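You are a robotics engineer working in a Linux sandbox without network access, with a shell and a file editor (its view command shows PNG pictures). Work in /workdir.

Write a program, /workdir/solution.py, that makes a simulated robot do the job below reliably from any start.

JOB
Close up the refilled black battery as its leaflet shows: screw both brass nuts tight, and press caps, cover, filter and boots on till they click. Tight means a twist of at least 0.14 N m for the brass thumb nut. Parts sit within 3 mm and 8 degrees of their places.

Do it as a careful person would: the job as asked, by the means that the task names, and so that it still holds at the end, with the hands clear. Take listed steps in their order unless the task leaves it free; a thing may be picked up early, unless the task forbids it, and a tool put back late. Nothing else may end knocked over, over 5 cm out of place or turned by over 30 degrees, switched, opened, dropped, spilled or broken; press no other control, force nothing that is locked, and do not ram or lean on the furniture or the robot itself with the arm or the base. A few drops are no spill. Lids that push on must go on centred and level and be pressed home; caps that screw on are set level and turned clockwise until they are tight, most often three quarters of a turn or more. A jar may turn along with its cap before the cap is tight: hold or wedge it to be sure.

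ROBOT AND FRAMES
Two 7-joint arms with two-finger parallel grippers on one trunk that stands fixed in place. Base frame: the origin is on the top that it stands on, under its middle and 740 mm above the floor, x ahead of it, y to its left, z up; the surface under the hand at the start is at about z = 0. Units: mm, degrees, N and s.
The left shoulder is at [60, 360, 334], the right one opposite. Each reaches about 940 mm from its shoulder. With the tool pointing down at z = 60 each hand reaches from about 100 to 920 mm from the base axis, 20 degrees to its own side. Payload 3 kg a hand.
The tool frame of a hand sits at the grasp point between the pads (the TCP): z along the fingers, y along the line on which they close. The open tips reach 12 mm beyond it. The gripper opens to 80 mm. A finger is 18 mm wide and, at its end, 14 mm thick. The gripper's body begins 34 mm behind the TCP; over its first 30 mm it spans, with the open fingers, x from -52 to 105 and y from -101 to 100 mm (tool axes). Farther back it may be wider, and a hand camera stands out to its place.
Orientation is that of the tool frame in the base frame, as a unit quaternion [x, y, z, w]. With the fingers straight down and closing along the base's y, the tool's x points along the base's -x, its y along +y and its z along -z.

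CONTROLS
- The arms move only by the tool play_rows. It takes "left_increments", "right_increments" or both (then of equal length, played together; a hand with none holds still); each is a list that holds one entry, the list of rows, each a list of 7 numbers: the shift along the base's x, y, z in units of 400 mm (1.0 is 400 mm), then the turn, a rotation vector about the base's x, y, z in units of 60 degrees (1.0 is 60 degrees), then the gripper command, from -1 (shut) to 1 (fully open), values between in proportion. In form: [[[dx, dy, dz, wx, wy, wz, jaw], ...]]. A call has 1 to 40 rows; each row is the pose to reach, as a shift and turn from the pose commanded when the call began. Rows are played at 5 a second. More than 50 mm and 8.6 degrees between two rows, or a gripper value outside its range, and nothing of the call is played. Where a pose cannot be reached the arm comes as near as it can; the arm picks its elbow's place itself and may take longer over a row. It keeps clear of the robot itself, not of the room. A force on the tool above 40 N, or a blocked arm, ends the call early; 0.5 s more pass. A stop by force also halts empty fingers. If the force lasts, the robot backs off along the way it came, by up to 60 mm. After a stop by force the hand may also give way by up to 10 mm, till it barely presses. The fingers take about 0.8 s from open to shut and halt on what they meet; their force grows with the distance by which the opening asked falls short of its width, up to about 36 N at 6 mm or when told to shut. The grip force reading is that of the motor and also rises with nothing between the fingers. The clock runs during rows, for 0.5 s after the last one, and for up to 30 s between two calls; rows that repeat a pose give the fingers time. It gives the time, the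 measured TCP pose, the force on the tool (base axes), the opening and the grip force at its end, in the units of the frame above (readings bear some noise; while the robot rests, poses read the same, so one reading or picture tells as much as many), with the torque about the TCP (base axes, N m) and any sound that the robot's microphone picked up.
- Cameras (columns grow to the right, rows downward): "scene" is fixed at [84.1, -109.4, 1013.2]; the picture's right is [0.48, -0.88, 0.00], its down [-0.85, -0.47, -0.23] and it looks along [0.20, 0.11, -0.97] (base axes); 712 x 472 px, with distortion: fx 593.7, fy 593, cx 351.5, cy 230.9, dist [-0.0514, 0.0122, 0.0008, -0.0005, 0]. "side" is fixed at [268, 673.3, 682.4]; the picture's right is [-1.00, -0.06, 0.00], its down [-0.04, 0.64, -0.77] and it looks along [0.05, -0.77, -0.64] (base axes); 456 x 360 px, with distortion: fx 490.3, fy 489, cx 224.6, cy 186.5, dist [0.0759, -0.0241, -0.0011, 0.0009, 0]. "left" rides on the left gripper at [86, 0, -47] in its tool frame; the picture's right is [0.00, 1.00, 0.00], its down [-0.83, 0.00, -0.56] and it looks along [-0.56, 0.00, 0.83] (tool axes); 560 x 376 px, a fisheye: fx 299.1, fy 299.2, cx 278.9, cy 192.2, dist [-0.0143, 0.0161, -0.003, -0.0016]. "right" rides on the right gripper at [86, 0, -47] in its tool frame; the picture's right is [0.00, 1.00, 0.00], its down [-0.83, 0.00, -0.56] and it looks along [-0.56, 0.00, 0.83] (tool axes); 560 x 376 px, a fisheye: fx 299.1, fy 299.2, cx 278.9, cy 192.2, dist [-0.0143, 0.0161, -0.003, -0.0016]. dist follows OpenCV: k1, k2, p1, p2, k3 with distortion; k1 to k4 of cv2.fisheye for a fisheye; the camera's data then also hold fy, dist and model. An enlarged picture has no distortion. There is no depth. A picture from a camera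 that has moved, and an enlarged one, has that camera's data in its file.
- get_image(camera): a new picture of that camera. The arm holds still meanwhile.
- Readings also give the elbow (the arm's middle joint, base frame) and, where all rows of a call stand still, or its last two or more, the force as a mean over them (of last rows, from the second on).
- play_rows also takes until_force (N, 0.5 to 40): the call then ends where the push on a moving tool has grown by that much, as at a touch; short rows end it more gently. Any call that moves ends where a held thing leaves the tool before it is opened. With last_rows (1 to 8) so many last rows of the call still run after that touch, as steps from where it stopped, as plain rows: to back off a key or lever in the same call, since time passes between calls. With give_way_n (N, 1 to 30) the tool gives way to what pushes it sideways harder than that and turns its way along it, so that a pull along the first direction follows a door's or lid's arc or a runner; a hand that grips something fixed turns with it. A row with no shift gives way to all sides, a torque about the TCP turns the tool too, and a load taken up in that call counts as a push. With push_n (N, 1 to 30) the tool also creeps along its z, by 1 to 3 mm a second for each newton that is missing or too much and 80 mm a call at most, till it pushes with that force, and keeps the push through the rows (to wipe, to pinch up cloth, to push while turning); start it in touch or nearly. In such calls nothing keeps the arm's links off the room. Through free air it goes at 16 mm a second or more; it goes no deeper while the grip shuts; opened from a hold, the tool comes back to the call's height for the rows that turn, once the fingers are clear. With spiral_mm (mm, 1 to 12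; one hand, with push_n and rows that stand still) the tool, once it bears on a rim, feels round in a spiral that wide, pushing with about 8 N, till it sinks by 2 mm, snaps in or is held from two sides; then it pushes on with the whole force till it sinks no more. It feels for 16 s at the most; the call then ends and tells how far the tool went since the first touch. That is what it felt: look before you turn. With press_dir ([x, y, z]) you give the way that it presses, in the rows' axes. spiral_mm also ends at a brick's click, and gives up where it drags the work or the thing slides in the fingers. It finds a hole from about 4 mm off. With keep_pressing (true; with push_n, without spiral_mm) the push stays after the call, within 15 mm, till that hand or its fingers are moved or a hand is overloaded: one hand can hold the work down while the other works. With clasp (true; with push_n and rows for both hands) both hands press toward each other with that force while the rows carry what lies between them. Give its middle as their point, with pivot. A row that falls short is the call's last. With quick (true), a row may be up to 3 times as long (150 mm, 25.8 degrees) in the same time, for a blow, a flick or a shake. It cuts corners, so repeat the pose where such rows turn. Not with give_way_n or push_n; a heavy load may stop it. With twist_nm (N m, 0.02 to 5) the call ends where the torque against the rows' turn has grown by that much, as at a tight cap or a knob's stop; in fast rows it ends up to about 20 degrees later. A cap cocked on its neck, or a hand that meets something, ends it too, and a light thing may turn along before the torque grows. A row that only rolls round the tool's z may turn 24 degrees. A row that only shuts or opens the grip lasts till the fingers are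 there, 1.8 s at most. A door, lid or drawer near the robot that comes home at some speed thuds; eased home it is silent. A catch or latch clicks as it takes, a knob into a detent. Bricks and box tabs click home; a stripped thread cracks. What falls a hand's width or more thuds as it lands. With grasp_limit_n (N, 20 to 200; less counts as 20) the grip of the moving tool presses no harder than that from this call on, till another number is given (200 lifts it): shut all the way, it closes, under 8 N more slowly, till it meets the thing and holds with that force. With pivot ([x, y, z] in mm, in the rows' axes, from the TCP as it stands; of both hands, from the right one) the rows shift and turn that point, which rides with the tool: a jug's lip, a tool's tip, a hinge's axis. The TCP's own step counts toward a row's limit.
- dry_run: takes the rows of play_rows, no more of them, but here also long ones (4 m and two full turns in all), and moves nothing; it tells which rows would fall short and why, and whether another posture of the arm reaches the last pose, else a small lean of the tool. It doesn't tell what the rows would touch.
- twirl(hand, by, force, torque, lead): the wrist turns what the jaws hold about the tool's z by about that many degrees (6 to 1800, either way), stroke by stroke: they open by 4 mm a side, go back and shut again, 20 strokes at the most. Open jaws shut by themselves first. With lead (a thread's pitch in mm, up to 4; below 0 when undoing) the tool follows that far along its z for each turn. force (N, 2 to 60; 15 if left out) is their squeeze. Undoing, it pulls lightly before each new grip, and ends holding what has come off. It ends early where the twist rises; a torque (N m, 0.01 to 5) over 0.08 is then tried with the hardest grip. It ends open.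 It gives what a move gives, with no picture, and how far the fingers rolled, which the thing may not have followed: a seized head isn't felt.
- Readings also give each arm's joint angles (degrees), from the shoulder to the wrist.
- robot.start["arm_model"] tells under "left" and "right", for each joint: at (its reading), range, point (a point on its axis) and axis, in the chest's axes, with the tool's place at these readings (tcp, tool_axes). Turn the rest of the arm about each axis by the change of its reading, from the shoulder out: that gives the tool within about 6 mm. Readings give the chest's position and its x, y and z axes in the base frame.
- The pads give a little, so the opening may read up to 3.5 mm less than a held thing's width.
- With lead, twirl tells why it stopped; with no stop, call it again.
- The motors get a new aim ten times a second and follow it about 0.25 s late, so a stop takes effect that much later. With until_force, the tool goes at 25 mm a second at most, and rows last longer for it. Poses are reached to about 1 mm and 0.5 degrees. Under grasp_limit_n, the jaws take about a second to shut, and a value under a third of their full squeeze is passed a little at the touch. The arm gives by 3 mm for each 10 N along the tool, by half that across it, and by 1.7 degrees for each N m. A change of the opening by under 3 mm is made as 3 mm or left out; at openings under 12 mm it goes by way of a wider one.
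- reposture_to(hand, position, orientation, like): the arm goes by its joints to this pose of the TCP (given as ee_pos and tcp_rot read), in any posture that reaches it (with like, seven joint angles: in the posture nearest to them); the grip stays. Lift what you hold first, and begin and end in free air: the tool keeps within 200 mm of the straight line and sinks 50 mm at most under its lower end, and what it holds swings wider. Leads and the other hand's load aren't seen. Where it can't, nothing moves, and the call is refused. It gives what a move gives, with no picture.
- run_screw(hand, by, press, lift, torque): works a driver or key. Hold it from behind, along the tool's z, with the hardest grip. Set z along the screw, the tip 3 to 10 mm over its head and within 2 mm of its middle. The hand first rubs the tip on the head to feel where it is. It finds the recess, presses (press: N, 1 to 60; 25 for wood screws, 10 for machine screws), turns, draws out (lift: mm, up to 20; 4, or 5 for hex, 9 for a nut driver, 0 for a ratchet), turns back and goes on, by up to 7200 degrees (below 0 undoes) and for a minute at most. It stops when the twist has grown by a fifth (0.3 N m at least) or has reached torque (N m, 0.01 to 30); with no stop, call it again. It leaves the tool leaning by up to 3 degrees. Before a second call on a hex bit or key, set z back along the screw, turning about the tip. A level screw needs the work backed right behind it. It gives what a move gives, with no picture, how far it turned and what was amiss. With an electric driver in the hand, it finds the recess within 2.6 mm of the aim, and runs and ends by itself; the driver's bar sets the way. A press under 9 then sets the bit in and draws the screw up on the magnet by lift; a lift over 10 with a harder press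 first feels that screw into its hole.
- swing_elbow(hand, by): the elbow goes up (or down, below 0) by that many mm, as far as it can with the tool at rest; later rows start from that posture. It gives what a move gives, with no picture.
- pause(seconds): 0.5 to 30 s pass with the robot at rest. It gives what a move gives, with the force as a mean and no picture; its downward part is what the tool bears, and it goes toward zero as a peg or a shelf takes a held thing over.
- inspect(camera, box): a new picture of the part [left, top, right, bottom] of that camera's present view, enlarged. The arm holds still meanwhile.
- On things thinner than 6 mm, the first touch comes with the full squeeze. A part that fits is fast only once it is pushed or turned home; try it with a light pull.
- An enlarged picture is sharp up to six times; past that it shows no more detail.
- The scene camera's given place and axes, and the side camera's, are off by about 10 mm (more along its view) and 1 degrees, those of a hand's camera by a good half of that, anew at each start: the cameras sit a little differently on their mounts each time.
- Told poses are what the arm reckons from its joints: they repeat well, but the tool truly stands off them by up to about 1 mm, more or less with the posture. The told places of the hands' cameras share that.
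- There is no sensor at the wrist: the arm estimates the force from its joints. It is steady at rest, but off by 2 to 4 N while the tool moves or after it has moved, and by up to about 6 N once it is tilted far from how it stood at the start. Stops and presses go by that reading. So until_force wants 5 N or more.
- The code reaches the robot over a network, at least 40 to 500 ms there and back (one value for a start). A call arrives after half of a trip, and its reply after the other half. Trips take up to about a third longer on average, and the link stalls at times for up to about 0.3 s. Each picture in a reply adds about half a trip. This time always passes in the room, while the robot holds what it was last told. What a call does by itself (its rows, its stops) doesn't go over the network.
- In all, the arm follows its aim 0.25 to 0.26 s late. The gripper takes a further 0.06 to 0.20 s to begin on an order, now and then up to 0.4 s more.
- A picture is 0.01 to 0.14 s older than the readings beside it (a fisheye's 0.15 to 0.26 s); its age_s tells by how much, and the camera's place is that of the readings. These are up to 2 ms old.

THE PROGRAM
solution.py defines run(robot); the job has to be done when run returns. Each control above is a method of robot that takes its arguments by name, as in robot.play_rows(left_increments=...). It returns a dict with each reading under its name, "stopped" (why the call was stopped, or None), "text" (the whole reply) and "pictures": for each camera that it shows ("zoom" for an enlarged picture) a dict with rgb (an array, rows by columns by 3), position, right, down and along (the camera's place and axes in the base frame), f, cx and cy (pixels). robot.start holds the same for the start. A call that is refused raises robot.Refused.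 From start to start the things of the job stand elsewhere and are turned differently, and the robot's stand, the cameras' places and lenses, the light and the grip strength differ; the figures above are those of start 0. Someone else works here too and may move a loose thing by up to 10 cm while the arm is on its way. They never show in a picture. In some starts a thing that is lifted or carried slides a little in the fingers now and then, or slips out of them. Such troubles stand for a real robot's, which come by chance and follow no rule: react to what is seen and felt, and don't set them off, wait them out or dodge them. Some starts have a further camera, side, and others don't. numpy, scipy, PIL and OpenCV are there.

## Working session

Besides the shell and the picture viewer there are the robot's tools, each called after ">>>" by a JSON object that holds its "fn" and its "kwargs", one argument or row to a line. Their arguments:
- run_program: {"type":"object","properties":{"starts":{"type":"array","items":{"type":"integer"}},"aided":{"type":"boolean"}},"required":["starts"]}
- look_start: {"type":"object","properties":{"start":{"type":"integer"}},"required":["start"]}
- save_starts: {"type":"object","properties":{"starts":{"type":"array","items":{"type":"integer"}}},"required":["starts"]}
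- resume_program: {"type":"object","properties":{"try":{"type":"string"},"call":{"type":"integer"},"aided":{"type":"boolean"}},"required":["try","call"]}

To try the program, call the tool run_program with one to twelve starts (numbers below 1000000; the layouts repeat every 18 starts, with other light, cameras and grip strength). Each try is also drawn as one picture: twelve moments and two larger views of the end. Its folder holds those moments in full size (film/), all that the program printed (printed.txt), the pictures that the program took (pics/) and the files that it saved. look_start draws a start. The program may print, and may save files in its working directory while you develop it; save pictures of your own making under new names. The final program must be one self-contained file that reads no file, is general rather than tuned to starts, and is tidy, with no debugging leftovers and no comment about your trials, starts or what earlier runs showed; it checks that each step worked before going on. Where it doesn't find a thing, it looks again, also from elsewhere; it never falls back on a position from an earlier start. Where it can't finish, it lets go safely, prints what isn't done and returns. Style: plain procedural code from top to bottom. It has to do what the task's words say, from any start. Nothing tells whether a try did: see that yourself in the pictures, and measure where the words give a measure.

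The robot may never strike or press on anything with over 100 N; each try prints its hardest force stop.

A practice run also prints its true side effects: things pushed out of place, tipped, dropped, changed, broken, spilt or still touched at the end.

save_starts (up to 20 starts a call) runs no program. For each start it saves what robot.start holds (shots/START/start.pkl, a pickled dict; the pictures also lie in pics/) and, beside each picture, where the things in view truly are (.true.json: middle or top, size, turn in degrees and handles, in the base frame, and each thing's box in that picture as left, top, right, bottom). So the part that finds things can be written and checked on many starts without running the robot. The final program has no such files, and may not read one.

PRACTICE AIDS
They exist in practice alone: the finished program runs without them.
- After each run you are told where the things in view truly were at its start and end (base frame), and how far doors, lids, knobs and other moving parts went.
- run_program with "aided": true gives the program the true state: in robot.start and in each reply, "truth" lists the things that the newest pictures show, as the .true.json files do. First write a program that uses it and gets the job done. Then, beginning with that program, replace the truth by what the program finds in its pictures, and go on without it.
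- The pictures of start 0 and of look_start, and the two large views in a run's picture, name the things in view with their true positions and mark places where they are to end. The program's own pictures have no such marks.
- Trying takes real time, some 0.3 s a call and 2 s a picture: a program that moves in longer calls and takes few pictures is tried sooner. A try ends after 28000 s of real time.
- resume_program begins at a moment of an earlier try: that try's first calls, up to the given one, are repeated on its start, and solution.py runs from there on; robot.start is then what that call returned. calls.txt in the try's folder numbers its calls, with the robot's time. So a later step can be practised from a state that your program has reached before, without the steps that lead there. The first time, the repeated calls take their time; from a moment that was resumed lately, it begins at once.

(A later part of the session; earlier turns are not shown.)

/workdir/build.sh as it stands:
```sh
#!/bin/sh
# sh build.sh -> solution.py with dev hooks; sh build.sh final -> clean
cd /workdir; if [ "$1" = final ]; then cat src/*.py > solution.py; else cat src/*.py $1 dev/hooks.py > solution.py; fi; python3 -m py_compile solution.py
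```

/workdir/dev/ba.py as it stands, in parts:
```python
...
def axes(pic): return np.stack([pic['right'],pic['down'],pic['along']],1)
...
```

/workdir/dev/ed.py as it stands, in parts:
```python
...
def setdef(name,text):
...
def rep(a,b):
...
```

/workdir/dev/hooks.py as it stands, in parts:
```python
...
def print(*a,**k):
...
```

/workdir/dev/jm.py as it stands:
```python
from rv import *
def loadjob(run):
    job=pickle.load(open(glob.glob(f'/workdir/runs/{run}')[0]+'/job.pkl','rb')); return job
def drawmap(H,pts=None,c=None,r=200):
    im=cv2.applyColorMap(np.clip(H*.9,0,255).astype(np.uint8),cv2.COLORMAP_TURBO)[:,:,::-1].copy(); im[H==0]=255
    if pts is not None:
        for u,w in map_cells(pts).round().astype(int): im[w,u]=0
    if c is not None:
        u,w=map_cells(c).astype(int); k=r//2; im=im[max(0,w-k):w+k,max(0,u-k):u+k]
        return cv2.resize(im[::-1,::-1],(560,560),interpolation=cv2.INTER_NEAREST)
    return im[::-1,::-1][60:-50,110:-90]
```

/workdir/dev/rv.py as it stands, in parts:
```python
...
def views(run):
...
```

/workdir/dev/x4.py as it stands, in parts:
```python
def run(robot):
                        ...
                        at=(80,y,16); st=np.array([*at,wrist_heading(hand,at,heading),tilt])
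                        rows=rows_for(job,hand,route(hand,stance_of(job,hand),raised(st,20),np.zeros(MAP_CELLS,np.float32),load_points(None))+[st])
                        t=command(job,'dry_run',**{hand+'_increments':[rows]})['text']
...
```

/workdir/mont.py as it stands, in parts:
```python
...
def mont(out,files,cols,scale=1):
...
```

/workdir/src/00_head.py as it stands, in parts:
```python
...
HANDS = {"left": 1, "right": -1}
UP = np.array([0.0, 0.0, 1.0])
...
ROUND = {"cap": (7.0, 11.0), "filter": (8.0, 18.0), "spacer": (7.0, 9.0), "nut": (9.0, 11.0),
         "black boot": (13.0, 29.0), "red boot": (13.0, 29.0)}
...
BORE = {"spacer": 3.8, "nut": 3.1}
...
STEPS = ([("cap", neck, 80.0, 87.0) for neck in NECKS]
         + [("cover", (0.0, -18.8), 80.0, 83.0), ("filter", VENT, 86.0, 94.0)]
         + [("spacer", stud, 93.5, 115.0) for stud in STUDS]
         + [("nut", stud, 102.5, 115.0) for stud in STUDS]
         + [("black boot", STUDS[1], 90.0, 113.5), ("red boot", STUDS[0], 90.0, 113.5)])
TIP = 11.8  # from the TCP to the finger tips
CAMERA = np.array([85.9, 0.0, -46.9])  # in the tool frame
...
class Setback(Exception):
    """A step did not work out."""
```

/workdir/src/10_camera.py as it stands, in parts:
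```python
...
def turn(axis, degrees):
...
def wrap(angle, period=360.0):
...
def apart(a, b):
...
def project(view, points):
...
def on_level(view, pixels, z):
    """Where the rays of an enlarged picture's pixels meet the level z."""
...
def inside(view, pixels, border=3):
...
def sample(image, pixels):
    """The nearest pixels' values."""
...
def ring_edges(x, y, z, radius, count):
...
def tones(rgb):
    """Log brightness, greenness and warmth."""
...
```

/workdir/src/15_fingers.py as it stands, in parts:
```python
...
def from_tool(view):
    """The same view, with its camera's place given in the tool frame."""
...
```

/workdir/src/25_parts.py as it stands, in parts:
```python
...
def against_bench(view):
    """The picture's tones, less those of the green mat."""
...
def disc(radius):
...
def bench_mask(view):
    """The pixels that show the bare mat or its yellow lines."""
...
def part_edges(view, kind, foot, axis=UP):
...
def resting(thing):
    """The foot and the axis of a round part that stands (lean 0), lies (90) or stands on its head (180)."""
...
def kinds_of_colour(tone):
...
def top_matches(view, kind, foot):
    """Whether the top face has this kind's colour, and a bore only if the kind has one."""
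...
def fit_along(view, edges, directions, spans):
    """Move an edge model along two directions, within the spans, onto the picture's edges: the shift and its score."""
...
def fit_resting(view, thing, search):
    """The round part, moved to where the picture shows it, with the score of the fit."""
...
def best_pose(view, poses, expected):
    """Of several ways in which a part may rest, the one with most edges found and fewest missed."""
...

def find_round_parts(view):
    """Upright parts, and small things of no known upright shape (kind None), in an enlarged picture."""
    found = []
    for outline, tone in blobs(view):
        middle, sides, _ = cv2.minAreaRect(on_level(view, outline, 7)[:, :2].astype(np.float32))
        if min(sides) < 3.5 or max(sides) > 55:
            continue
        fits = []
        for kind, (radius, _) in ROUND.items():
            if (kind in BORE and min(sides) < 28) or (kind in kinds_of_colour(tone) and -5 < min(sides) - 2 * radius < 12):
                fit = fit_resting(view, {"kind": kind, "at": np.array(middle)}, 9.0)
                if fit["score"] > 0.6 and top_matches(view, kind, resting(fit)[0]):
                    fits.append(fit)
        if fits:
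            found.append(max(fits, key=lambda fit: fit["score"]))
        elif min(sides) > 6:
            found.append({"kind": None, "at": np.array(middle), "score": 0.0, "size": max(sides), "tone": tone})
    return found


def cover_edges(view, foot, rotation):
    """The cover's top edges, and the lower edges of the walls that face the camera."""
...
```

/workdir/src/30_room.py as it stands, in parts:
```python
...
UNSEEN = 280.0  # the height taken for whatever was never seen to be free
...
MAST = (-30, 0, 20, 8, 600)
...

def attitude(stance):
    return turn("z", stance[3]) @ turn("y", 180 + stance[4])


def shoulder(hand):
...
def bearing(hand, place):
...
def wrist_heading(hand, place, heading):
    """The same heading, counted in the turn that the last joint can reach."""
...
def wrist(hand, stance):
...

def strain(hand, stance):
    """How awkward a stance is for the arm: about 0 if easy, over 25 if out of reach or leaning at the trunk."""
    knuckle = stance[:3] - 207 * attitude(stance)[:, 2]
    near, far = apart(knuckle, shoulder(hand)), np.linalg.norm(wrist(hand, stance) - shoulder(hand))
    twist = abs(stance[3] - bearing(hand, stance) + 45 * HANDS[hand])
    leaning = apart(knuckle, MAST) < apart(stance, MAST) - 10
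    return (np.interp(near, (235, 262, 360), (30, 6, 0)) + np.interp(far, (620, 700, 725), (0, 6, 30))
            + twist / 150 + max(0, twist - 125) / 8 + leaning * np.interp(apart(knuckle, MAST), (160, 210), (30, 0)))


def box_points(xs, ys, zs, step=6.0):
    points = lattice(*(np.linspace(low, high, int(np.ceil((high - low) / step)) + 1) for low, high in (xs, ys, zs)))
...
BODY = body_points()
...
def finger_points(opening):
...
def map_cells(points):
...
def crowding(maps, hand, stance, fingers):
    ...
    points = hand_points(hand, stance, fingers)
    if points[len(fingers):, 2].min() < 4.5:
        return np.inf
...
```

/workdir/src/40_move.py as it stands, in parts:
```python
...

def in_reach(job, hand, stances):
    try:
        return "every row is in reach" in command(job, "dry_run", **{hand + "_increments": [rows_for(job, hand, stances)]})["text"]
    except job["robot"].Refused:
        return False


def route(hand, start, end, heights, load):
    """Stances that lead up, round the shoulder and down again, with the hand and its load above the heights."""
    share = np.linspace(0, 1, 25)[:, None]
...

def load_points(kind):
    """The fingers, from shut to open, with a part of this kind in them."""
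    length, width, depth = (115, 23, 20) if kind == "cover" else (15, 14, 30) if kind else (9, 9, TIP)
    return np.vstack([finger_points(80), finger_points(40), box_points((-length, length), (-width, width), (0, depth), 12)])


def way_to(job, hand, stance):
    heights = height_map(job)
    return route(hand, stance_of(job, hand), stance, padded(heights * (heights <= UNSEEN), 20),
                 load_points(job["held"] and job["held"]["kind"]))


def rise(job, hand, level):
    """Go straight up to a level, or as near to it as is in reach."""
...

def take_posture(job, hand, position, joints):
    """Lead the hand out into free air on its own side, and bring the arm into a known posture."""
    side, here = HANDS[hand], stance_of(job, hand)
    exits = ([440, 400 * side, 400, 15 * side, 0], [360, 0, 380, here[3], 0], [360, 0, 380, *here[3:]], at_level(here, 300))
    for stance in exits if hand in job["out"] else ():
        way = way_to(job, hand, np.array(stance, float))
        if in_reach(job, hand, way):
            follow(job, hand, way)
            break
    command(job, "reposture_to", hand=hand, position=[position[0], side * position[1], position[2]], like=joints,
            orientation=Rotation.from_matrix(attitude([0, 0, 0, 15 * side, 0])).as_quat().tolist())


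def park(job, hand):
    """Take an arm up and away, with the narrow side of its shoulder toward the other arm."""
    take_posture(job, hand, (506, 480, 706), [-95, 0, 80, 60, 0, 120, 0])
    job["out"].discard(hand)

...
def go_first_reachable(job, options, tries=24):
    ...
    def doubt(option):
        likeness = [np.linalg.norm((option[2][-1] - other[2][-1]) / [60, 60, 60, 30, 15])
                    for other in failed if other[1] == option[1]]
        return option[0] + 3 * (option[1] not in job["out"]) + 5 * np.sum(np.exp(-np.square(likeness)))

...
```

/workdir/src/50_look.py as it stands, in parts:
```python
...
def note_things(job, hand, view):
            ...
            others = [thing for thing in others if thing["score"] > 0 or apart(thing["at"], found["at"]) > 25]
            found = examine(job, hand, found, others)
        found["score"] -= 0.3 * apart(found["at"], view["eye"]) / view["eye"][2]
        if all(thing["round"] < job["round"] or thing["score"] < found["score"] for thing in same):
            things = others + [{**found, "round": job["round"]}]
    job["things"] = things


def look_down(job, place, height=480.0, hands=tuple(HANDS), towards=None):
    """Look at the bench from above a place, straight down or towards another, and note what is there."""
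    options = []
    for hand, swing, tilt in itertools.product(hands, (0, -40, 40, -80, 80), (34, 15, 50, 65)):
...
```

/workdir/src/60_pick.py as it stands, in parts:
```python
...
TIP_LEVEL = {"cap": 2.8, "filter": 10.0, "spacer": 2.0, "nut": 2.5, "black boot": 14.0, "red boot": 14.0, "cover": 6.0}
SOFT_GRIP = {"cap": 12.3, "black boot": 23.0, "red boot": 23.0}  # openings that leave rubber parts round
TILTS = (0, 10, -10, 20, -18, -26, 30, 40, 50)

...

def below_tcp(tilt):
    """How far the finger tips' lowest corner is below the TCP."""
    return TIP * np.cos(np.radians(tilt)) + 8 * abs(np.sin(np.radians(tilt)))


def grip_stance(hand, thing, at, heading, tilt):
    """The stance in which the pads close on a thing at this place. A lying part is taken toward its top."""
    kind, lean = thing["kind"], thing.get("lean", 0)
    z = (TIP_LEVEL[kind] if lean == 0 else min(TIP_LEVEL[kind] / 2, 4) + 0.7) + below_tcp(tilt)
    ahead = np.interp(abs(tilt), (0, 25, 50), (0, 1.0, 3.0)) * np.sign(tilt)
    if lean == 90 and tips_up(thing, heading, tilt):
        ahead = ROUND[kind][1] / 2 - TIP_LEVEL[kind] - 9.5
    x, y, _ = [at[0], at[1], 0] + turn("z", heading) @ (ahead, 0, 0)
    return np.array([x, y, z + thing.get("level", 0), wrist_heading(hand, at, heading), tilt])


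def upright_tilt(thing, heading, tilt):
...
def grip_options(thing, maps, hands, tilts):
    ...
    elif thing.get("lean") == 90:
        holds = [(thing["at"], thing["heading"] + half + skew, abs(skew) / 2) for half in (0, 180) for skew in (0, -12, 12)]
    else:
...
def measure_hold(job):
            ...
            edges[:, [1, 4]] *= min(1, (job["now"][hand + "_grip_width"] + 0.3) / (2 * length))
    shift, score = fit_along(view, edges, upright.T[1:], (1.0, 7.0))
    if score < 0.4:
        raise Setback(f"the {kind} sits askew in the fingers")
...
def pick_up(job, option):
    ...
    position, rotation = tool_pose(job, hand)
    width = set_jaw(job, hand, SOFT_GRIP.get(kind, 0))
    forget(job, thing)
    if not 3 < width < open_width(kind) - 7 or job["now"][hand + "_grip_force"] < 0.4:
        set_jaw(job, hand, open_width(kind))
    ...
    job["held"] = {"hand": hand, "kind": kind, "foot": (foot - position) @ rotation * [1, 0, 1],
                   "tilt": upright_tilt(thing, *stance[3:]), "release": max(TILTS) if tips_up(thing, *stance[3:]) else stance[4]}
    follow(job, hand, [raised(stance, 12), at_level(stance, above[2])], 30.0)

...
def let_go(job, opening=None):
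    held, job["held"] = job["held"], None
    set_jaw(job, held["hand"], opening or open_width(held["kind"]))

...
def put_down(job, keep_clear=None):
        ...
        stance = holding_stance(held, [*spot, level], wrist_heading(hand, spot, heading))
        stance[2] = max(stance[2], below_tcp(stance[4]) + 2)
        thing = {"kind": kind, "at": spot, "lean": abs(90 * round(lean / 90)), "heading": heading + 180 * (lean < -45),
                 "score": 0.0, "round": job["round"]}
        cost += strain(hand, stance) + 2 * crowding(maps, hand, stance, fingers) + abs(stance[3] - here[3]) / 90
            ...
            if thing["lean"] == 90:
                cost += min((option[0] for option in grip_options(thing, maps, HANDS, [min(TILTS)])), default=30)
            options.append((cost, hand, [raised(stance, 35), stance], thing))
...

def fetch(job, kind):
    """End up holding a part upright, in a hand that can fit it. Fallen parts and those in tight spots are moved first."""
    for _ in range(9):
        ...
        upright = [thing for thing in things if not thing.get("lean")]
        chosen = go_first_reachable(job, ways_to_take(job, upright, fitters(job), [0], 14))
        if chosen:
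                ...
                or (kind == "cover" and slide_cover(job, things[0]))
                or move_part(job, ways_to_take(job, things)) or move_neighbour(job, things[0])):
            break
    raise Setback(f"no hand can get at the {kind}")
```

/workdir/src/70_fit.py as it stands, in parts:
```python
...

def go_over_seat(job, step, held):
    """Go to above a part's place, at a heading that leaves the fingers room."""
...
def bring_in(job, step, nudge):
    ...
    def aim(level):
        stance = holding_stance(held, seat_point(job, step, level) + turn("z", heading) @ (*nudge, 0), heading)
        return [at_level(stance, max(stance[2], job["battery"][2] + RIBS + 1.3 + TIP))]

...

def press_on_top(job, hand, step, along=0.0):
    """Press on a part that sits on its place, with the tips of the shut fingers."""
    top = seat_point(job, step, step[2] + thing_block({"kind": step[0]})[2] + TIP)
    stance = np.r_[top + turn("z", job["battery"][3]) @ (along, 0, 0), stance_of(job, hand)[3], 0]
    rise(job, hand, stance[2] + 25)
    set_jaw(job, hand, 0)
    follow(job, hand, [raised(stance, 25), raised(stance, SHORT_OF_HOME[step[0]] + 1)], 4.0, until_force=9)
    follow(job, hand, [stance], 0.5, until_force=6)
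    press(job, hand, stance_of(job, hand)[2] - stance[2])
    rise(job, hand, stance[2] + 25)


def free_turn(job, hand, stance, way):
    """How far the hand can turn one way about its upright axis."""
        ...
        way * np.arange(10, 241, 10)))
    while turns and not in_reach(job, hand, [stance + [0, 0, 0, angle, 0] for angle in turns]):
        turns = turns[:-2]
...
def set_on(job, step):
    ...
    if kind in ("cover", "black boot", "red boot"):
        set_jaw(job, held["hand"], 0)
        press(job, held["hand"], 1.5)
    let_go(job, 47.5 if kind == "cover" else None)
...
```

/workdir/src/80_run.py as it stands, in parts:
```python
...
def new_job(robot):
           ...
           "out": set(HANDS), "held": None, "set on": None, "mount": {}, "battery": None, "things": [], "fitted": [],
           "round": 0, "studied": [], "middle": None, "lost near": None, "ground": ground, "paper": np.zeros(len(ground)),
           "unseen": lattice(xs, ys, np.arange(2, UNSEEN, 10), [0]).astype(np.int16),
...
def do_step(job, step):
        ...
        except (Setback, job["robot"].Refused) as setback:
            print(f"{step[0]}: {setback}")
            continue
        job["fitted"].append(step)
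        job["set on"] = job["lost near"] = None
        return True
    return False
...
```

View /workdir/pics/m.png

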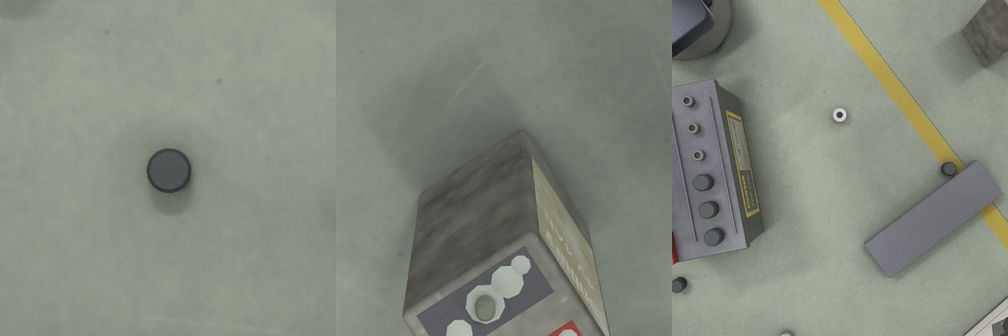

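```bash
cd /workdir/dev && python3 - <<'E'
from ed import *
# --- reach model
setdef('strain','''
def strain(hand, stance):
    """How awkward a stance is for the arm: about 0 if easy, over 25 if out of reach."""
    points = BULK[:, :3] @ attitude(stance).T + stance[:3]
    gap = np.min(np.hypot(points[:, 0] - shoulder("left")[0], np.abs(points[:, 1]) - shoulder("left")[1]) - BULK[:, 3])
    near, far = apart(points[0], shoulder(hand)), np.linalg.norm(wrist(hand, stance) - shoulder(hand))
    twist = abs(stance[3] - bearing(hand, stance) + 45 * HANDS[hand])
    toward_mast = max(0, apart(stance, MAST) - apart(points[0], MAST)) * (apart(points[0], MAST) < 200)
    return (np.interp(near, (235, 262, 360), (30, 6, 0)) + np.interp(far, (620, 700, 725), (0, 6, 30))
            + np.interp(gap, (-25, -2, 0, 25), (30, 8, 3, 0)) + twist / 150 + max(0, twist - 125) / 8 + min(toward_mast / 15, 6))
''')
rep('''

def attitude(stance):''','''
# Points in the tool frame (the knuckle first), each with the distance that the robot keeps it from the arms' first axes.
BULK = np.array([(0, 0, -207, 152), (0, 0, -70, 152), (0, 70, -70, 132), (0, -70, -70, 132), (88, 0, -66, 121)], float)


def attitude(stance):''')
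rep('points[len(fingers):, 2].min() < 4.5:','points[len(fingers):, 2].min() < 2.5:')
# --- moving
setdef('follow','''
def spaced(job, hand, stances, step):
    """The way from the hand's stance through the given ones, in steps that a row can take."""
    fine = [np.r_[job["aim"][hand], stance_of(job, hand)[3:]]]
    for stance in stances:
        change = stance - fine[-1]
        count = int(np.ceil(max(np.linalg.norm(change[:3]) / step, np.linalg.norm(change[3:]) / 7.6, 1e-6)))
        fine += list(np.linspace(fine[-1], stance, count + 1)[1:])
    return fine[1:]


def follow(job, hand, stances, step=42.0, **options):
    """Move through the stances. Gives True if a touch that was asked for ended the move."""
    fine = spaced(job, hand, stances + 2 * stances[-1:], step)
    while fine:
        here = stance_of(job, hand)
        if np.linalg.norm((fine[0] - here)[:3]) > 49 or np.linalg.norm(wrap((fine[0] - here)[3:])) > 8.4:
            raise Setback("the arm fell short on its way")
        some = list(itertools.takewhile(lambda stance: np.linalg.norm((stance - fine[0])[3:]) < 160, fine[:40]))
        fine = fine[len(some) - 1:] if len(some) < len(fine) else []
        stopped = play(job, hand, rows_for(job, hand, some), **options)["stopped"]
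        check_hold(job, hand)
        if stopped and "left the tool" in stopped:  # said of soft parts that are still held
            passed = 1 + np.argmin(np.linalg.norm(some - stance_of(job, hand), axis=1))
            fine = spaced(job, hand, some[passed:] + fine, 1.1 * step)
        elif stopped and "until_force" in options:
            return True
        elif stopped:
            raise Setback(stopped)
    if np.linalg.norm(stance_of(job, hand)[:3] - stances[-1][:3]) > 12:
        raise Setback("the arm fell short of its aim")
    return False
''')
setdef('in_reach','''
def in_reach(job, hand, stances):
    fine = spaced(job, hand, stances, 42.0)
    rows = rows_for(job, hand, fine[::-1 - len(fine) // 40][::-1])
    try:
        return "every row is in reach" in command(job, "dry_run", **{hand + "_increments": [rows]})["text"]
    except job["robot"].Refused:
        return False
''')
setdef('route','''
def route(hand, start, end, heights, load, lowest):
    """Stances that lead round the shoulder, with the hand and its load above the heights."""
    share = np.linspace(0, 1, 25)[:, None]
    path = start + (end - start) * share
    ends = np.array([(np.radians(bearing(hand, stance)), apart(stance, shoulder(hand))) for stance in (start, end)])
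    angle, radius = (ends[0] + (ends[1] - ends[0]) * share).T
    if min(apart(stance, shoulder(hand)) for stance in path) < min(340, radius.min() - 5):
        path[:, :2] = shoulder(hand)[:2] + radius[:, None] * np.stack([np.cos(angle), np.sin(angle)], 1)
    levels = ndimage.maximum_filter1d([stance[2] + overlap(heights, hand_points(hand, stance, load)) for stance in path], 9)
    path[:, 2] = np.maximum(levels + 8, np.maximum(path[:, 2], lowest) if lowest else min(start[2], end[2]))
    return list(path[::4]) + [end]
''')
setdef('load_points','''
def load_points(kind):
    """The fingers with a part of this kind in them, or else from shut to open."""
    if not kind:
        return np.vstack([finger_points(opening) for opening in (0, 40, 80)])
    length, width, depth = (115, 23, 20) if kind == "cover" else (15, 14, 30)
    return np.vstack([finger_points(2 * width), box_points((-length, length), (-width, width), (0, depth), 12)])
''')
setdef('way_to','''
def way_to(job, hand, stance):
    """An empty hand travels high, and a part is carried no higher than need be."""
    heights, here, kind = height_map(job), stance_of(job, hand), job["held"] and job["held"]["kind"]
    return route(hand, here, stance, padded(heights * (heights <= UNSEEN), 20), load_points(kind),
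                 0 if kind or apart(here, stance) < 20 else 148)
''')
setdef('take_posture','''
def take_posture(job, hand, position, joints):
    """Lead the hand out into free air on its own side, and bring the arm into a known posture if there is a way to it."""
    side, here = HANDS[hand], stance_of(job, hand)
    exits = ([440, 400 * side, 400, 15 * side, 0], [360, 0, 380, here[3], 0], [360, 0, 380, *here[3:]], at_level(here, 300))
    for stance in exits if hand in job["out"] else ():
        way = way_to(job, hand, np.array(stance, float))
        if in_reach(job, hand, way):
            follow(job, hand, way)
            break
    stance = np.array([position[0], side * position[1], position[2], 15 * side, 0], float)
    try:
        command(job, "reposture_to", hand=hand, position=stance[:3].tolist(), like=joints,
                orientation=Rotation.from_matrix(attitude(stance)).as_quat().tolist())
    except job["robot"].Refused:
        follow(job, hand, way_to(job, hand, stance))
''')
rep('for other in failed if other[1] == option[1]]','for other in failed + job["doubted"] if other[1] == option[1]]')
rep('''            follow(job, hand, way)
            return option''','''            job["chosen"] = [option]
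            follow(job, hand, way, 30.0 if job["held"] else 42.0)
            return option''')
rep('''            print(f"{step[0]}: {setback}")
            continue
        job["fitted"].append(step)
        job["set on"] = job["lost near"] = None''','''            print(f"{step[0]}: {setback}")
            job["doubted"] += job["chosen"]
            continue
        job["fitted"].append(step)
        job.update({"set on": None, "lost near": None, "doubted": [], "unfit": []})''')
rep('"studied": [],','"studied": [], "chosen": [], "doubted": [], "unfit": [],\n          ')
# --- picking
rep('"black boot": 23.0, "red boot": 23.0}','"black boot": 22.0, "red boot": 22.0}')
rep('TILTS = (0, 10, -10, 20, -18, -26, 30, 40, 50)','''TILTS = (0, 10, -10, 20, -18, -26, 30, 40, 48, 54)
TIPPING = (-26, 50)  # a fallen part is taken at the first tilt and let go at the second''')
setdef('below_tcp','''
def below_tcp(tilt):
    """How far the finger tips' lowest corner is below the TCP."""
    return TIP * np.cos(np.radians(tilt)) + 8 * abs(np.sin(np.radians(tilt)))


def lowest_level(tilt):
    """The level of the TCP at which the hand's body nearly touches the bench."""
    return 3.0 - np.min(BODY @ attitude([0, 0, 0, 0, tilt])[2])
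''')
setdef('grip_stance','''
def grip_stance(hand, thing, at, heading, tilt):
    """The stance in which the pads close on a thing at this place. A lying part is taken toward its top."""
    kind, lean = thing["kind"], thing.get("lean", 0)
    z = (TIP_LEVEL[kind] if lean == 0 else min(TIP_LEVEL[kind] / 2, 4) + 0.7) + below_tcp(tilt)
    ahead = np.interp(abs(tilt), (0, 25, 48, 54), (0, 1.0, 3.0, 4.5)) * np.sign(tilt)
    if lean == 90 and tips_up(thing, heading, tilt):
        ahead = ROUND[kind][1] / 2 - TIP_LEVEL[kind] - 9.0
    x, y, _ = [at[0], at[1], 0] + turn("z", heading) @ (ahead, 0, 0)
    return np.array([x, y, max(z + thing.get("level", 0), lowest_level(tilt)), wrist_heading(hand, at, heading), tilt])
''')
setdef('tips_up','''
def by_its_ends(thing, heading):
    return thing.get("lean") == 90 and abs(wrap(heading - thing["heading"], 180)) > 45


def tips_up(thing, heading, tilt):
    """Whether a fallen part, gripped like this, comes a quarter turn nearer to upright as the hand tilts over."""
    return tilt == TIPPING[0] and upright_tilt(thing, heading, tilt) > TIPPING[1] and not by_its_ends(thing, heading)
''')
rep('''thing["heading"] + half + skew, abs(skew) / 2) for half in (0, 180) for skew in (0, -12, 12)]''','''thing["heading"] + quarter + skew, abs(skew) / 3)
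                 for quarter in (0, 90, 180, 270) for skew in (0, -10, 10, -20, 20)]''')
rep('"release": max(TILTS) if tips_up(thing, *stance[3:]) else stance[4]}','"release": TIPPING[1] if tips_up(thing, *stance[3:]) else stance[4],\n                   "across": by_its_ends(thing, stance[3])}')
rep('width = set_jaw(job, hand, SOFT_GRIP.get(kind, 0))','width = set_jaw(job, hand, 0 if by_its_ends(thing, stance[3]) else SOFT_GRIP.get(kind, 0))')
rep('3 < width < open_width(kind) - 7','3 < width < open_width(kind) - 5')
rep('[raised(stance, 12), at_level(stance, above[2])], 30.0)','[raised(stance, 12), raised(stance, 40)], 15.0)')
rep('grip_options(thing, maps, HANDS, [min(TILTS)])), default=30)','grip_options(thing, maps, HANDS, TIPPING[:1])), default=30)')
rep('"heading": heading + 180 * (lean < -45),\n                 "score": 0.0,','"score": 0.0,\n                 "heading": heading + 180 * (lean < -45) + 90 * held["across"],')
rep('stance[2] = max(stance[2], below_tcp(stance[4]) + 2)','stance[2] = max(stance[2], below_tcp(stance[4]) + 1.5, lowest_level(stance[4]))')
rep('def fetch(job, kind):','def fetch(job, kind, hands, tilt):')
rep('"""End up holding a part upright, in a hand that can fit it.','"""End up holding a part upright, in one of the hands at this tilt.')
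rep('ways_to_take(job, upright, fitters(job), [0], 14))','ways_to_take(job, upright, hands, [tilt], 14))')
rep('''move_neighbour(job, things[0])):
            break''','''move_neighbour(job, things[0])):
            forget(job, things[0])
            break''')
rep('    fetch(job, kind)\n','    fetch(job, kind, *seat_grips(job, step))\n')
rep('''    shift, score = fit_along(view, edges, upright.T[1:], (1.0, 7.0))
''','''    shift, score = max((fit_along(view, edges, upright.T[1:], (1.0, span)) for span in (1.0, 3.5, 7.0)),
                       key=lambda fit: fit[1] - 0.03 * np.linalg.norm(fit[0]))
''')
# --- fitting
setdef('go_over_seat','''
def seat_options(job, step, held):
    """Ways to hold a part on its place, at headings that leave the fingers room: cost, hand, the stances above and at it."""
    kind, _, home, mouth = step
    hand, maps = held["hand"], padded_maps(height_map(job))
    seat = seat_point(job, step, home + 1.5)
    options = []
    for turned in (0, 180) if kind == "cover" else range(0, 360, 10):
        stance = holding_stance(held, seat, wrist_heading(hand, seat, job["battery"][3] + turned))
        cost = strain(hand, stance) + apart(stance[:3] + attitude(stance) @ CAMERA, job["battery"]) / 80
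        if kind == "cap":
            cost += abs(wrap(turned, 180)) / 5 if abs(wrap(turned, 180)) <= 20 else np.inf
        elif kind != "cover":
            cost += 0.2 * crowding(maps, hand, raised(stance, 2), finger_points(open_width(kind)))
        options.append((cost, hand, [raised(stance, max(mouth + 35, 140) - home), stance]))
    return options


def seat_grips(job, step):
    """The hands that can bring a part to this step's place, and their tilt: upright, unless an arm's foot is in the way."""
    for tilt, hands in itertools.product((0, 28), (fitters(job), HANDS)):
        hands = [hand for hand in hands if (hand, tilt) not in job["unfit"] and any(
            option[0] < 12 for option in seat_options(job, step, {"hand": hand, "foot": 15 * UP, "release": tilt}))]
        if hands:
            return hands, tilt
    job["unfit"] = []
    return fitters(job), 0


def go_over_seat(job, step, held):
    heading = stance_of(job, held["hand"])[3]
    if not go_first_reachable(job, [(cost + abs(stances[0][3] - heading) / 180, hand, stances)
                                    for cost, hand, stances in seat_options(job, step, held)]):
        job["unfit"].append((held["hand"], held["release"]))
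        raise Setback(f"the {step[0]}'s place is out of this hand's reach")
''')
rep('RIBS + 1.3 + TIP))]','RIBS + 1.3 + below_tcp(stance[4])))]')
setdef('press_on_top','''
def press_on_top(job, hand, step, along=0.0):
    """Press on a part that sits on its place, with the tips of the shut fingers."""
    top = seat_point(job, step, step[2] + thing_block({"kind": step[0]})[2]) + turn("z", job["battery"][3]) @ (along, 0, 0)
    tilt = job["set on"]["release"]
    stance = holding_stance({"foot": (-8 * np.sign(tilt), 0, TIP), "release": tilt}, top, stance_of(job, hand)[3])
    rise(job, hand, stance[2] + 25)
    set_jaw(job, hand, 0)
    follow(job, hand, [raised(stance, 25), raised(stance, SHORT_OF_HOME[step[0]] + 1)], 4.0, until_force=9)
    follow(job, hand, [stance], 0.5, until_force=6)
    press(job, hand, stance_of(job, hand)[2] - stance[2])
    rise(job, hand, stance[2] + 25)
''')
rep('''        set_jaw(job, held["hand"], 0)
        press(''','''        set_jaw(job, held["hand"], 0, grasp_limit_n=20 if kind == "cover" else 200)  # a light grip softens the snap
        press(''')
rep('''opening or open_width(held["kind"]))''','''opening or open_width(held["kind"]), grasp_limit_n=200)''')
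# --- strays
setdef('blobs','''
def blobs(view, mask):
    """The small patches of a mask in an enlarged picture: their middles and sides on the bench, and their tones."""
    mask = mask.astype(np.uint8)
    for outline in cv2.findContours(mask, cv2.RETR_LIST, cv2.CHAIN_APPROX_NONE)[0]:
        if len(outline) > 12 and inside(view, outline[:, 0], 3).all() and cv2.contourArea(outline, oriented=True) < 0:
            middle, sides, _ = cv2.minAreaRect(on_level(view, outline[:, 0], 7)[:, :2].astype(np.float32))
            if min(sides) > 3.5 and max(sides) < 55:
                filled = cv2.drawContours(np.zeros_like(mask), [outline], -1, 1, -1) > 0
                yield np.array(middle), sides, np.median(against_bench(view)[filled], 0)
''')
setdef('find_round_parts','''
def find_round_parts(view):
    """Upright parts, and small things of no known upright shape (kind None), in an enlarged picture."""
    found = []
    for middle, sides, tone in blobs(view, ndimage.binary_opening(~bench_mask(view), iterations=2)):
        fits = []
        for kind, (radius, _) in ROUND.items():
            if (kind in BORE and min(sides) < 28) or (kind in kinds_of_colour(tone) and -5 < min(sides) - 2 * radius < 12):
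                fit = fit_resting(view, {"kind": kind, "at": middle}, 9.0)
                if fit["score"] > 0.6 and top_matches(view, kind, resting(fit)[0]):
                    fits.append(fit)
        if fits:
            found.append(max(fits, key=lambda fit: fit["score"]))
        elif min(sides) > 6:
            found.append({"kind": None, "at": middle, "score": 0.0, "size": max(sides)})
    return found
''')
setdef('examine','''
def missing_kinds(job, things):
    return [kind for kind in ROUND if sum(thing["kind"] == kind for thing in things) < still_needed(job, kind)]


def examine(job, hand, found, kinds):
    """Take a close look at a thing that has newly come to rest: which of these kinds is it, and how does it lie?"""
    poses = [{"kind": kind, "at": found["at"], "lean": lean, "heading": heading}
             for kind in kinds for lean in (0, 90, 180)[:2 if kind == "spacer" else 3]
             for heading in (range(0, 360, 10) if lean == 90 else [0])]
    if not poses:
        return found
    view = look_at(job, hand, [*found["at"], 8], 45)
    before = [thing for thing in job["things"] if thing["kind"] in ROUND and apart(thing["at"], found["at"]) < 25]
    best = best_pose(view, poses, resting(before[0])[1] if before else UP)
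    around = project(view, ring_edges(*best["at"], 6, ROUND[best["kind"]][0] + ROUND[best["kind"]][1] / 2, 24)[:, :3])
    free = sample(bench_mask(view), around).mean()
    return best if best["score"] > 0.5 and best["score"] + free / 2 > 0.95 else found


def find_strays(job, view):
    """Small things that touch larger ones in the picture: what is left of the patches when all known things are taken out."""
    heights, (rows, columns) = padded(height_map(job), 3), np.nonzero(~bench_mask(view))
    mask = ~bench_mask(view)
    for z in range(0, 130, 5):
        mask[rows, columns] &= sample(heights, map_cells(on_level(view, np.stack([columns, rows], 1), z))) <= z
    mask = cv2.morphologyEx(mask.astype(np.uint8), cv2.MORPH_OPEN, disc(2.5 * view["f"] / view["eye"][2]))
    return [{"kind": None, "at": middle} for middle, _, _ in blobs(view, mask)]
''')
rep('found = examine(job, hand, found, others)','found = examine(job, hand, found, missing_kinds(job, others) or {found["kind"]} - {None})')
rep('''            things = others + [{**found, "round": job["round"]}]
    job["things"] = things
''','''            things = others + [{**found, "round": job["round"]}]
    job["things"] = things
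    for stray in find_strays(job, view) if job["middle"] is not None and missing_kinds(job, things) else ():
        found = examine(job, hand, stray, missing_kinds(job, things))
        if found["kind"] and all(apart(thing["at"], found["at"]) > 10 for thing in things):
            things.append({**found, "round": job["round"]})
''')
E
cd .. && sh build.sh && cd dev && python3 t3.py 021_start19:nut 021_start21:spacer 021_start34:nut 021_start31:cap | sed 's/np.float64//g' && python3 - <<'E'
from jm import *
import time
job=loadjob('021_start20'); job['things']=[t for t in job['things'] if t['kind']!='cap']
for v in views('021_start20'):
    if v['n']>330 and 'look_down' in v['who'].split('<')[0] and v['rgb'].shape[0]>400:
        print(v['n'],[s['at'].round().tolist() for s in find_strays(job,v)],end='; ')
job=loadjob('021_start26'); job['unfit']=[]
print([seat_grips(job,s) for s in STEPS])
E
```

```text
021_start19 [('nut', [140.0, -66.0], None, 0)] ['left']
16 [((10.4), 'l', [6.0, -18.0]), ((10.8), 'l', [12.0, -18.0]), ((11.0), 'l', [-180.0, 30.0]), ((11.3), 'l', [18.0, -18.0]), ((12.4), 'l', [-174.0, 30.0]), ((12.6), 'l', [6.0, -26.0]), ((12.9), 'l', [12.0, -26.0]), ((14.0), 'r', [6.0, -18.0])]
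021_start21 [('spacer', [116.0, -64.0], None, 0)] ['left']
14 [((8.2), 'l', [6.0, -10.0]), ((8.8), 'l', [12.0, -10.0]), ((9.4), 'l', [18.0, -10.0]), ((11.1), 'r', [6.0, -10.0]), ((11.2), 'r', [18.0, -10.0]), ((11.2), 'r', [12.0, -10.0]), ((13.3), 'l', [-6.0, -10.0]), ((13.6), 'l', [0.0, -10.0])]
021_start34 [('nut', [80.0, -241.0], None, 0)] ['left']
44 [((13.8), 'l', [-102.0, -26.0]), ((14.3), 'l', [-96.0, -26.0]), ((14.9), 'r', [60.0, 54.0]), ((15.2), 'r', [54.0, 54.0]), ((15.4), 'l', [-108.0, -26.0]), ((16.3), 'l', [-114.0, -26.0]), ((16.5), 'l', [-300.0, 54.0]), ((17.3), 'l', [-306.0, 54.0])]
021_start31 [('cap', [89.0, -47.0], 90, 57)] ['left']
76 [((1.5), 'l', [-213.0, 0.0]), ((1.8), 'l', [-213.0, -10.0]), ((3.8), 'l', [-213.0, -18.0]), ((3.9), 'r', [147.0, 0.0]), ((4.8), 'l', [-213.0, -26.0]), ((4.8), 'l', [-203.0, 0.0]), ((4.9), 'l', [-223.0, 0.0]), ((5.1), 'l', [-203.0, -10.0])]
333 []; 337 []; 341 []; 345 []; 349 []; 353 [[299.0, 122.0]]; 357 []; 361 [[211.0, 234.0], [297.0, 122.0], [143.0, -16.0], [131.0, -10.0]]; 365 []; 373 [[298.0, 124.0]]; 381 []; 389 [[300.0, 127.0], [261.0, 474.0], [195.0, 207.0], [186.0, 221.0]]; 393 [[209.0, 223.0], [201.0, 243.0], [156.0, 382.0]]; 397 [[299.0, 125.0]]; 401 []; 405 []; 413 []; 417 []; 421 []; 425 []; 429 []; 433 [[299.0, 122.0]]; 437 []; 441 [[214.0, 241.0], [207.0, 229.0], [298.0, 122.0], [145.0, -17.0], [132.0, -10.0]]; 454 [[208.0, 235.0]]; 458 [[298.0, 125.0], [205.0, 235.0], [159.0, 378.0], [151.0, 397.0]]; 462 [[298.0, 124.0], [202.0, 236.0], [158.0, 386.0]]; 466 [[298.0, 127.0], [211.0, 221.0], [203.0, 222.0], [202.0, 241.0]]; 470 [[300.0, 128.0], [166.0, 194.0]]; 474 [[300.0, 126.0], [168.0, 236.0]]; [(['right'], 0), (['right'], 0), (['right'], 0), (['right'], 0), (['right'], 0), (['right'], 0), (['right'], 0),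 (['right'], 0), (['right'], 0), (['left'], 0), (['right'], 0), (['left'], 0), (['left'], 0), (['right'], 0)]
```

```bash
cd /workdir/dev && python3 - <<'E'
from ed import *
rep('''            option[0] < 12 for option in seat_options(job, step, {"hand": hand, "foot": 15 * UP, "release": tilt}))]''','''            cost < 8 for cost, _, _ in seat_options(job, step, {"hand": hand, "foot": 15 * UP, "release": tilt}))]''')
E
cd .. && sh build.sh && cd dev && cat > t6.py <<'E'
from jm import *
from multiprocessing import Pool
NAMES={'long valve cover':'cover','rubber valve cap':'cap','white vent filter':'filter','terminal spacer':'spacer','brass thumb nut':'nut','black terminal boot':'black boot','red terminal boot':'red boot'}
def f(d):
    out=[]
    for v in views(d.split('/')[-1]):
        if v['who']!='measure_hold<bring_in': continue
        held=v['held']; kind=held['kind']; length,width,height=thing_block(held); p,R=v['tool']
        upright=attitude([0,0,0,0,held['tilt']]).T; view=from_tool(v)
        if kind=='cover': edges=cover_edges(view,held['foot'],upright)
        else:
            edges=part_edges(view,kind,held['foot'],upright[:,2])
            if kind in SOFT_GRIP: edges[:,[1,4]]*=min(1,(v['width']+.3)/(2*length))
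        F=[fit_along(view,edges,upright.T[1:],(1.0,s)) for s in (1.,3.5,7.)]
        sh,sc=max(F,key=lambda fit: fit[1]-0.03*np.linalg.norm(fit[0]))
        T=[t for t in v['truth'] if NAMES.get(t['name'])==kind]
        if not T: continue
        t=min(T,key=lambda t:np.linalg.norm(t['centre']-p))
        err=(p+R@(held['foot']+sh))[2]+height/2-t['centre'][2]
        out.append((d[-7:],v['n'],kind,round(err,1),[(round(a[2],1),round(b,2)) for a,b in F],round(sc,2)))
    return out
if __name__=='__main__':
    O=sum(Pool(6).map(f,glob.glob(f'/workdir/runs/{sys.argv[1]}*')),[])
    print(len(O),np.percentile([o[3] for o in O],[1,10,50,90,99]))
    for o in O:
        if abs(o[3])>2 or o[5]<.5 or abs(o[4][2][0])>2: print(o[:5])
E
python3 t6.py 021 | sed 's/np.float64//g'; python3 - <<'E'
from jm import *
job=loadjob('021_start26'); job['unfit']=[]
print(job['battery'],[seat_grips(job,s) for s in STEPS])
E
```

```text
129 [-0.97 -0.52  0.    0.6   1.  ]
('start20', 187, 'cap', (-0.3), [((0.1), (0.91)), ((0.1), (0.93)), ((-6.8), (0.52))])
('start20', 196, 'cap', (6.9), [((-0.2), (0.48)), ((2.1), (0.43)), ((-4.0), (0.39))])
[ 53.89 158.52   0.87 239.28] [(['right'], 0), (['right'], 0), (['right'], 0), (['right'], 0), (['right'], 0), (['right'], 0), (['right'], 0), (['right'], 0), (['right'], 0), (['left'], 0), (['right'], 0), (['left'], 0), (['left'], 0), (['right'], 0)]
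```

```bash
cd /workdir/dev && python3 - <<'E'
from jm import *
job=loadjob('021_start26'); job['unfit']=[]
for i in (0,1,2,5,6,7,8,9,10,11,12,13):
    s=STEPS[i]; job['fitted']=STEPS[:i]
    print(i,s[0],[[round(float(min(o[0] for o in seat_options(job,s,{'hand':h,'foot':15*UP,'release':t}))),1) for t in (0,28,36,-20)] for h in HANDS])
E
```

```text
0 cap [[53.7, 45.8, 17.6, 43.0], [18.8, 16.3, 10.7, 7.0]]
1 cap [[38.6, 17.8, 12.3, 41.0], [3.1, 9.8, 8.1, 6.0]]
2 cap [[36.1, 11.8, 10.1, 21.9], [1.5, 7.4, 7.3, 6.3]]
5 cap [[19.1, 6.8, 6.3, 13.4], [1.1, 4.8, 6.7, 1.2]]
6 cover [[36.4, 11.0, 9.3, 17.0], [1.6, 7.3, 7.2, 6.4]]
7 filter [[inf, inf, inf, inf], [inf, inf, inf, inf]]
8 spacer [[inf, 9.6, 6.8, 22.2], [2.3, 5.3, 4.3, 2.1]]
9 spacer [[6.6, 5.0, 3.8, 6.3], [inf, 2.6, 2.4, 1.9]]
10 nut [[inf, 8.4, 5.6, 22.2], [2.3, 5.3, 4.3, 2.1]]
11 nut [[6.3, 3.8, 2.6, 6.3], [inf, 2.0, 1.8, 1.9]]
12 black boot [[6.6, inf, inf, inf], [inf, inf, inf, inf]]
13 red boot [[inf, 14.4, 25.4, 31.4], [2.3, 6.7, 5.9, 6.4]]
```

```bash
cd /workdir/dev && python3 - <<'E'
from jm import *
job=loadjob('021_start26')
mont('/workdir/pics/m.png',[drawmap(height_map(job),None,(180,300),330), cv2.resize(cv2.imread(glob.glob('/workdir/shots/8/pics/*scene.png')[0])[:,:472,::-1],(560,560))],2,.9)
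E
```

```text
(no output)
```

View /workdir/pics/m.png

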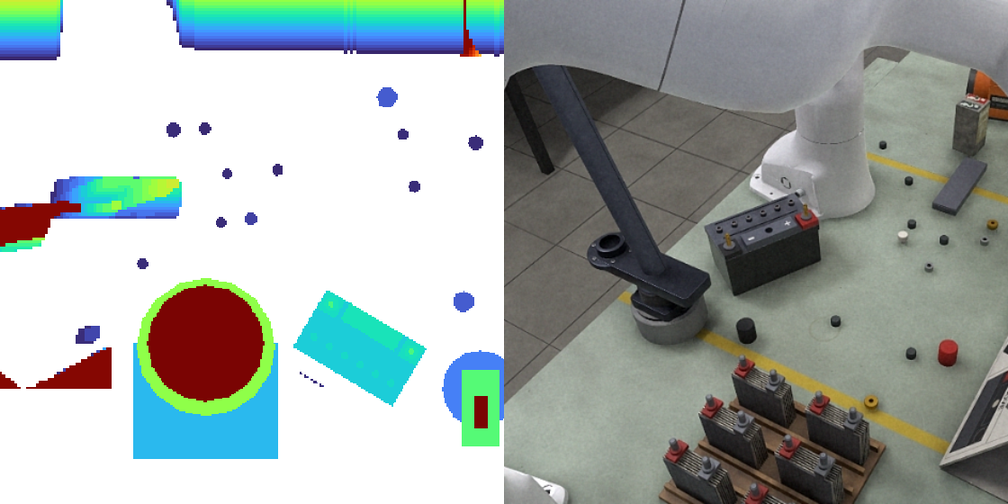

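```bash
cd /workdir/dev && python3 - <<'E'
from ed import *
setdef('seat_grips','''
def seat_grips(job, step):
    """The hands that can best bring a part to this step's place, and their tilt: none, unless an arm's foot is in the way."""
    costs = {}
    for hand, tilt in itertools.product(HANDS, (0, -20, 36)):
        stance = grip_stance(hand, {"kind": step[0]}, (0, 0), 0, tilt)
        options = seat_options(job, step, {"hand": hand, "foot": -stance[:3] @ attitude(stance), "release": tilt})
        costs[hand, tilt] = (min(50, *(option[0] for option in options)) + abs(tilt) / 4
                             + 3 * (hand not in fitters(job)) + 20 * job["unfit"].count((hand, tilt)))
    best = min(costs, key=costs.get)
    return [hand for hand in HANDS if costs[hand, best[1]] < costs[best] + 3], best[1]
''')
rep('''        elif kind != "cover":
            cost += 0.2 * crowding(maps, hand, raised(stance, 2), finger_points(open_width(kind)))
''','''        cost += 0.2 * crowding(maps, hand, raised(stance, 2), fingers)
''')
rep('''    seat = seat_point(job, step, home + 1.5)
''','''    seat = seat_point(job, step, home + 1.5)
    fingers = np.zeros((0, 3)) if kind in ("cap", "cover") else finger_points(open_width(kind))
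''')
E
cd .. && sh build.sh && cd dev && python3 - <<'E'
from jm import *
for r in ('26','33','20','18'):
    job=loadjob('021_start'+r); job['unfit']=[]; o=[]
    for i,s in enumerate(STEPS):
        job['fitted']=STEPS[:i]; h,t=seat_grips(job,s); o.append(''.join(x[0] for x in h)+str(t))
    print(*o)
E
```

```text
r-20 r0 r0 r0 r-20 r-20 r0 r0 r0 r-20 r0 r-20 r-20 r0
r0 r0 r0 r0 r0 r0 r0 r0 r0 r0 r0 r0 r0 r0
l0 l0 l0 l0 l0 l0 l0 l0 l0 l0 l0 l0 l0 l0
lr0 lr0 lr0 lr0 lr0 lr0 lr0 lr0 lr0 lr0 lr0 lr0 lr0 lr0
```

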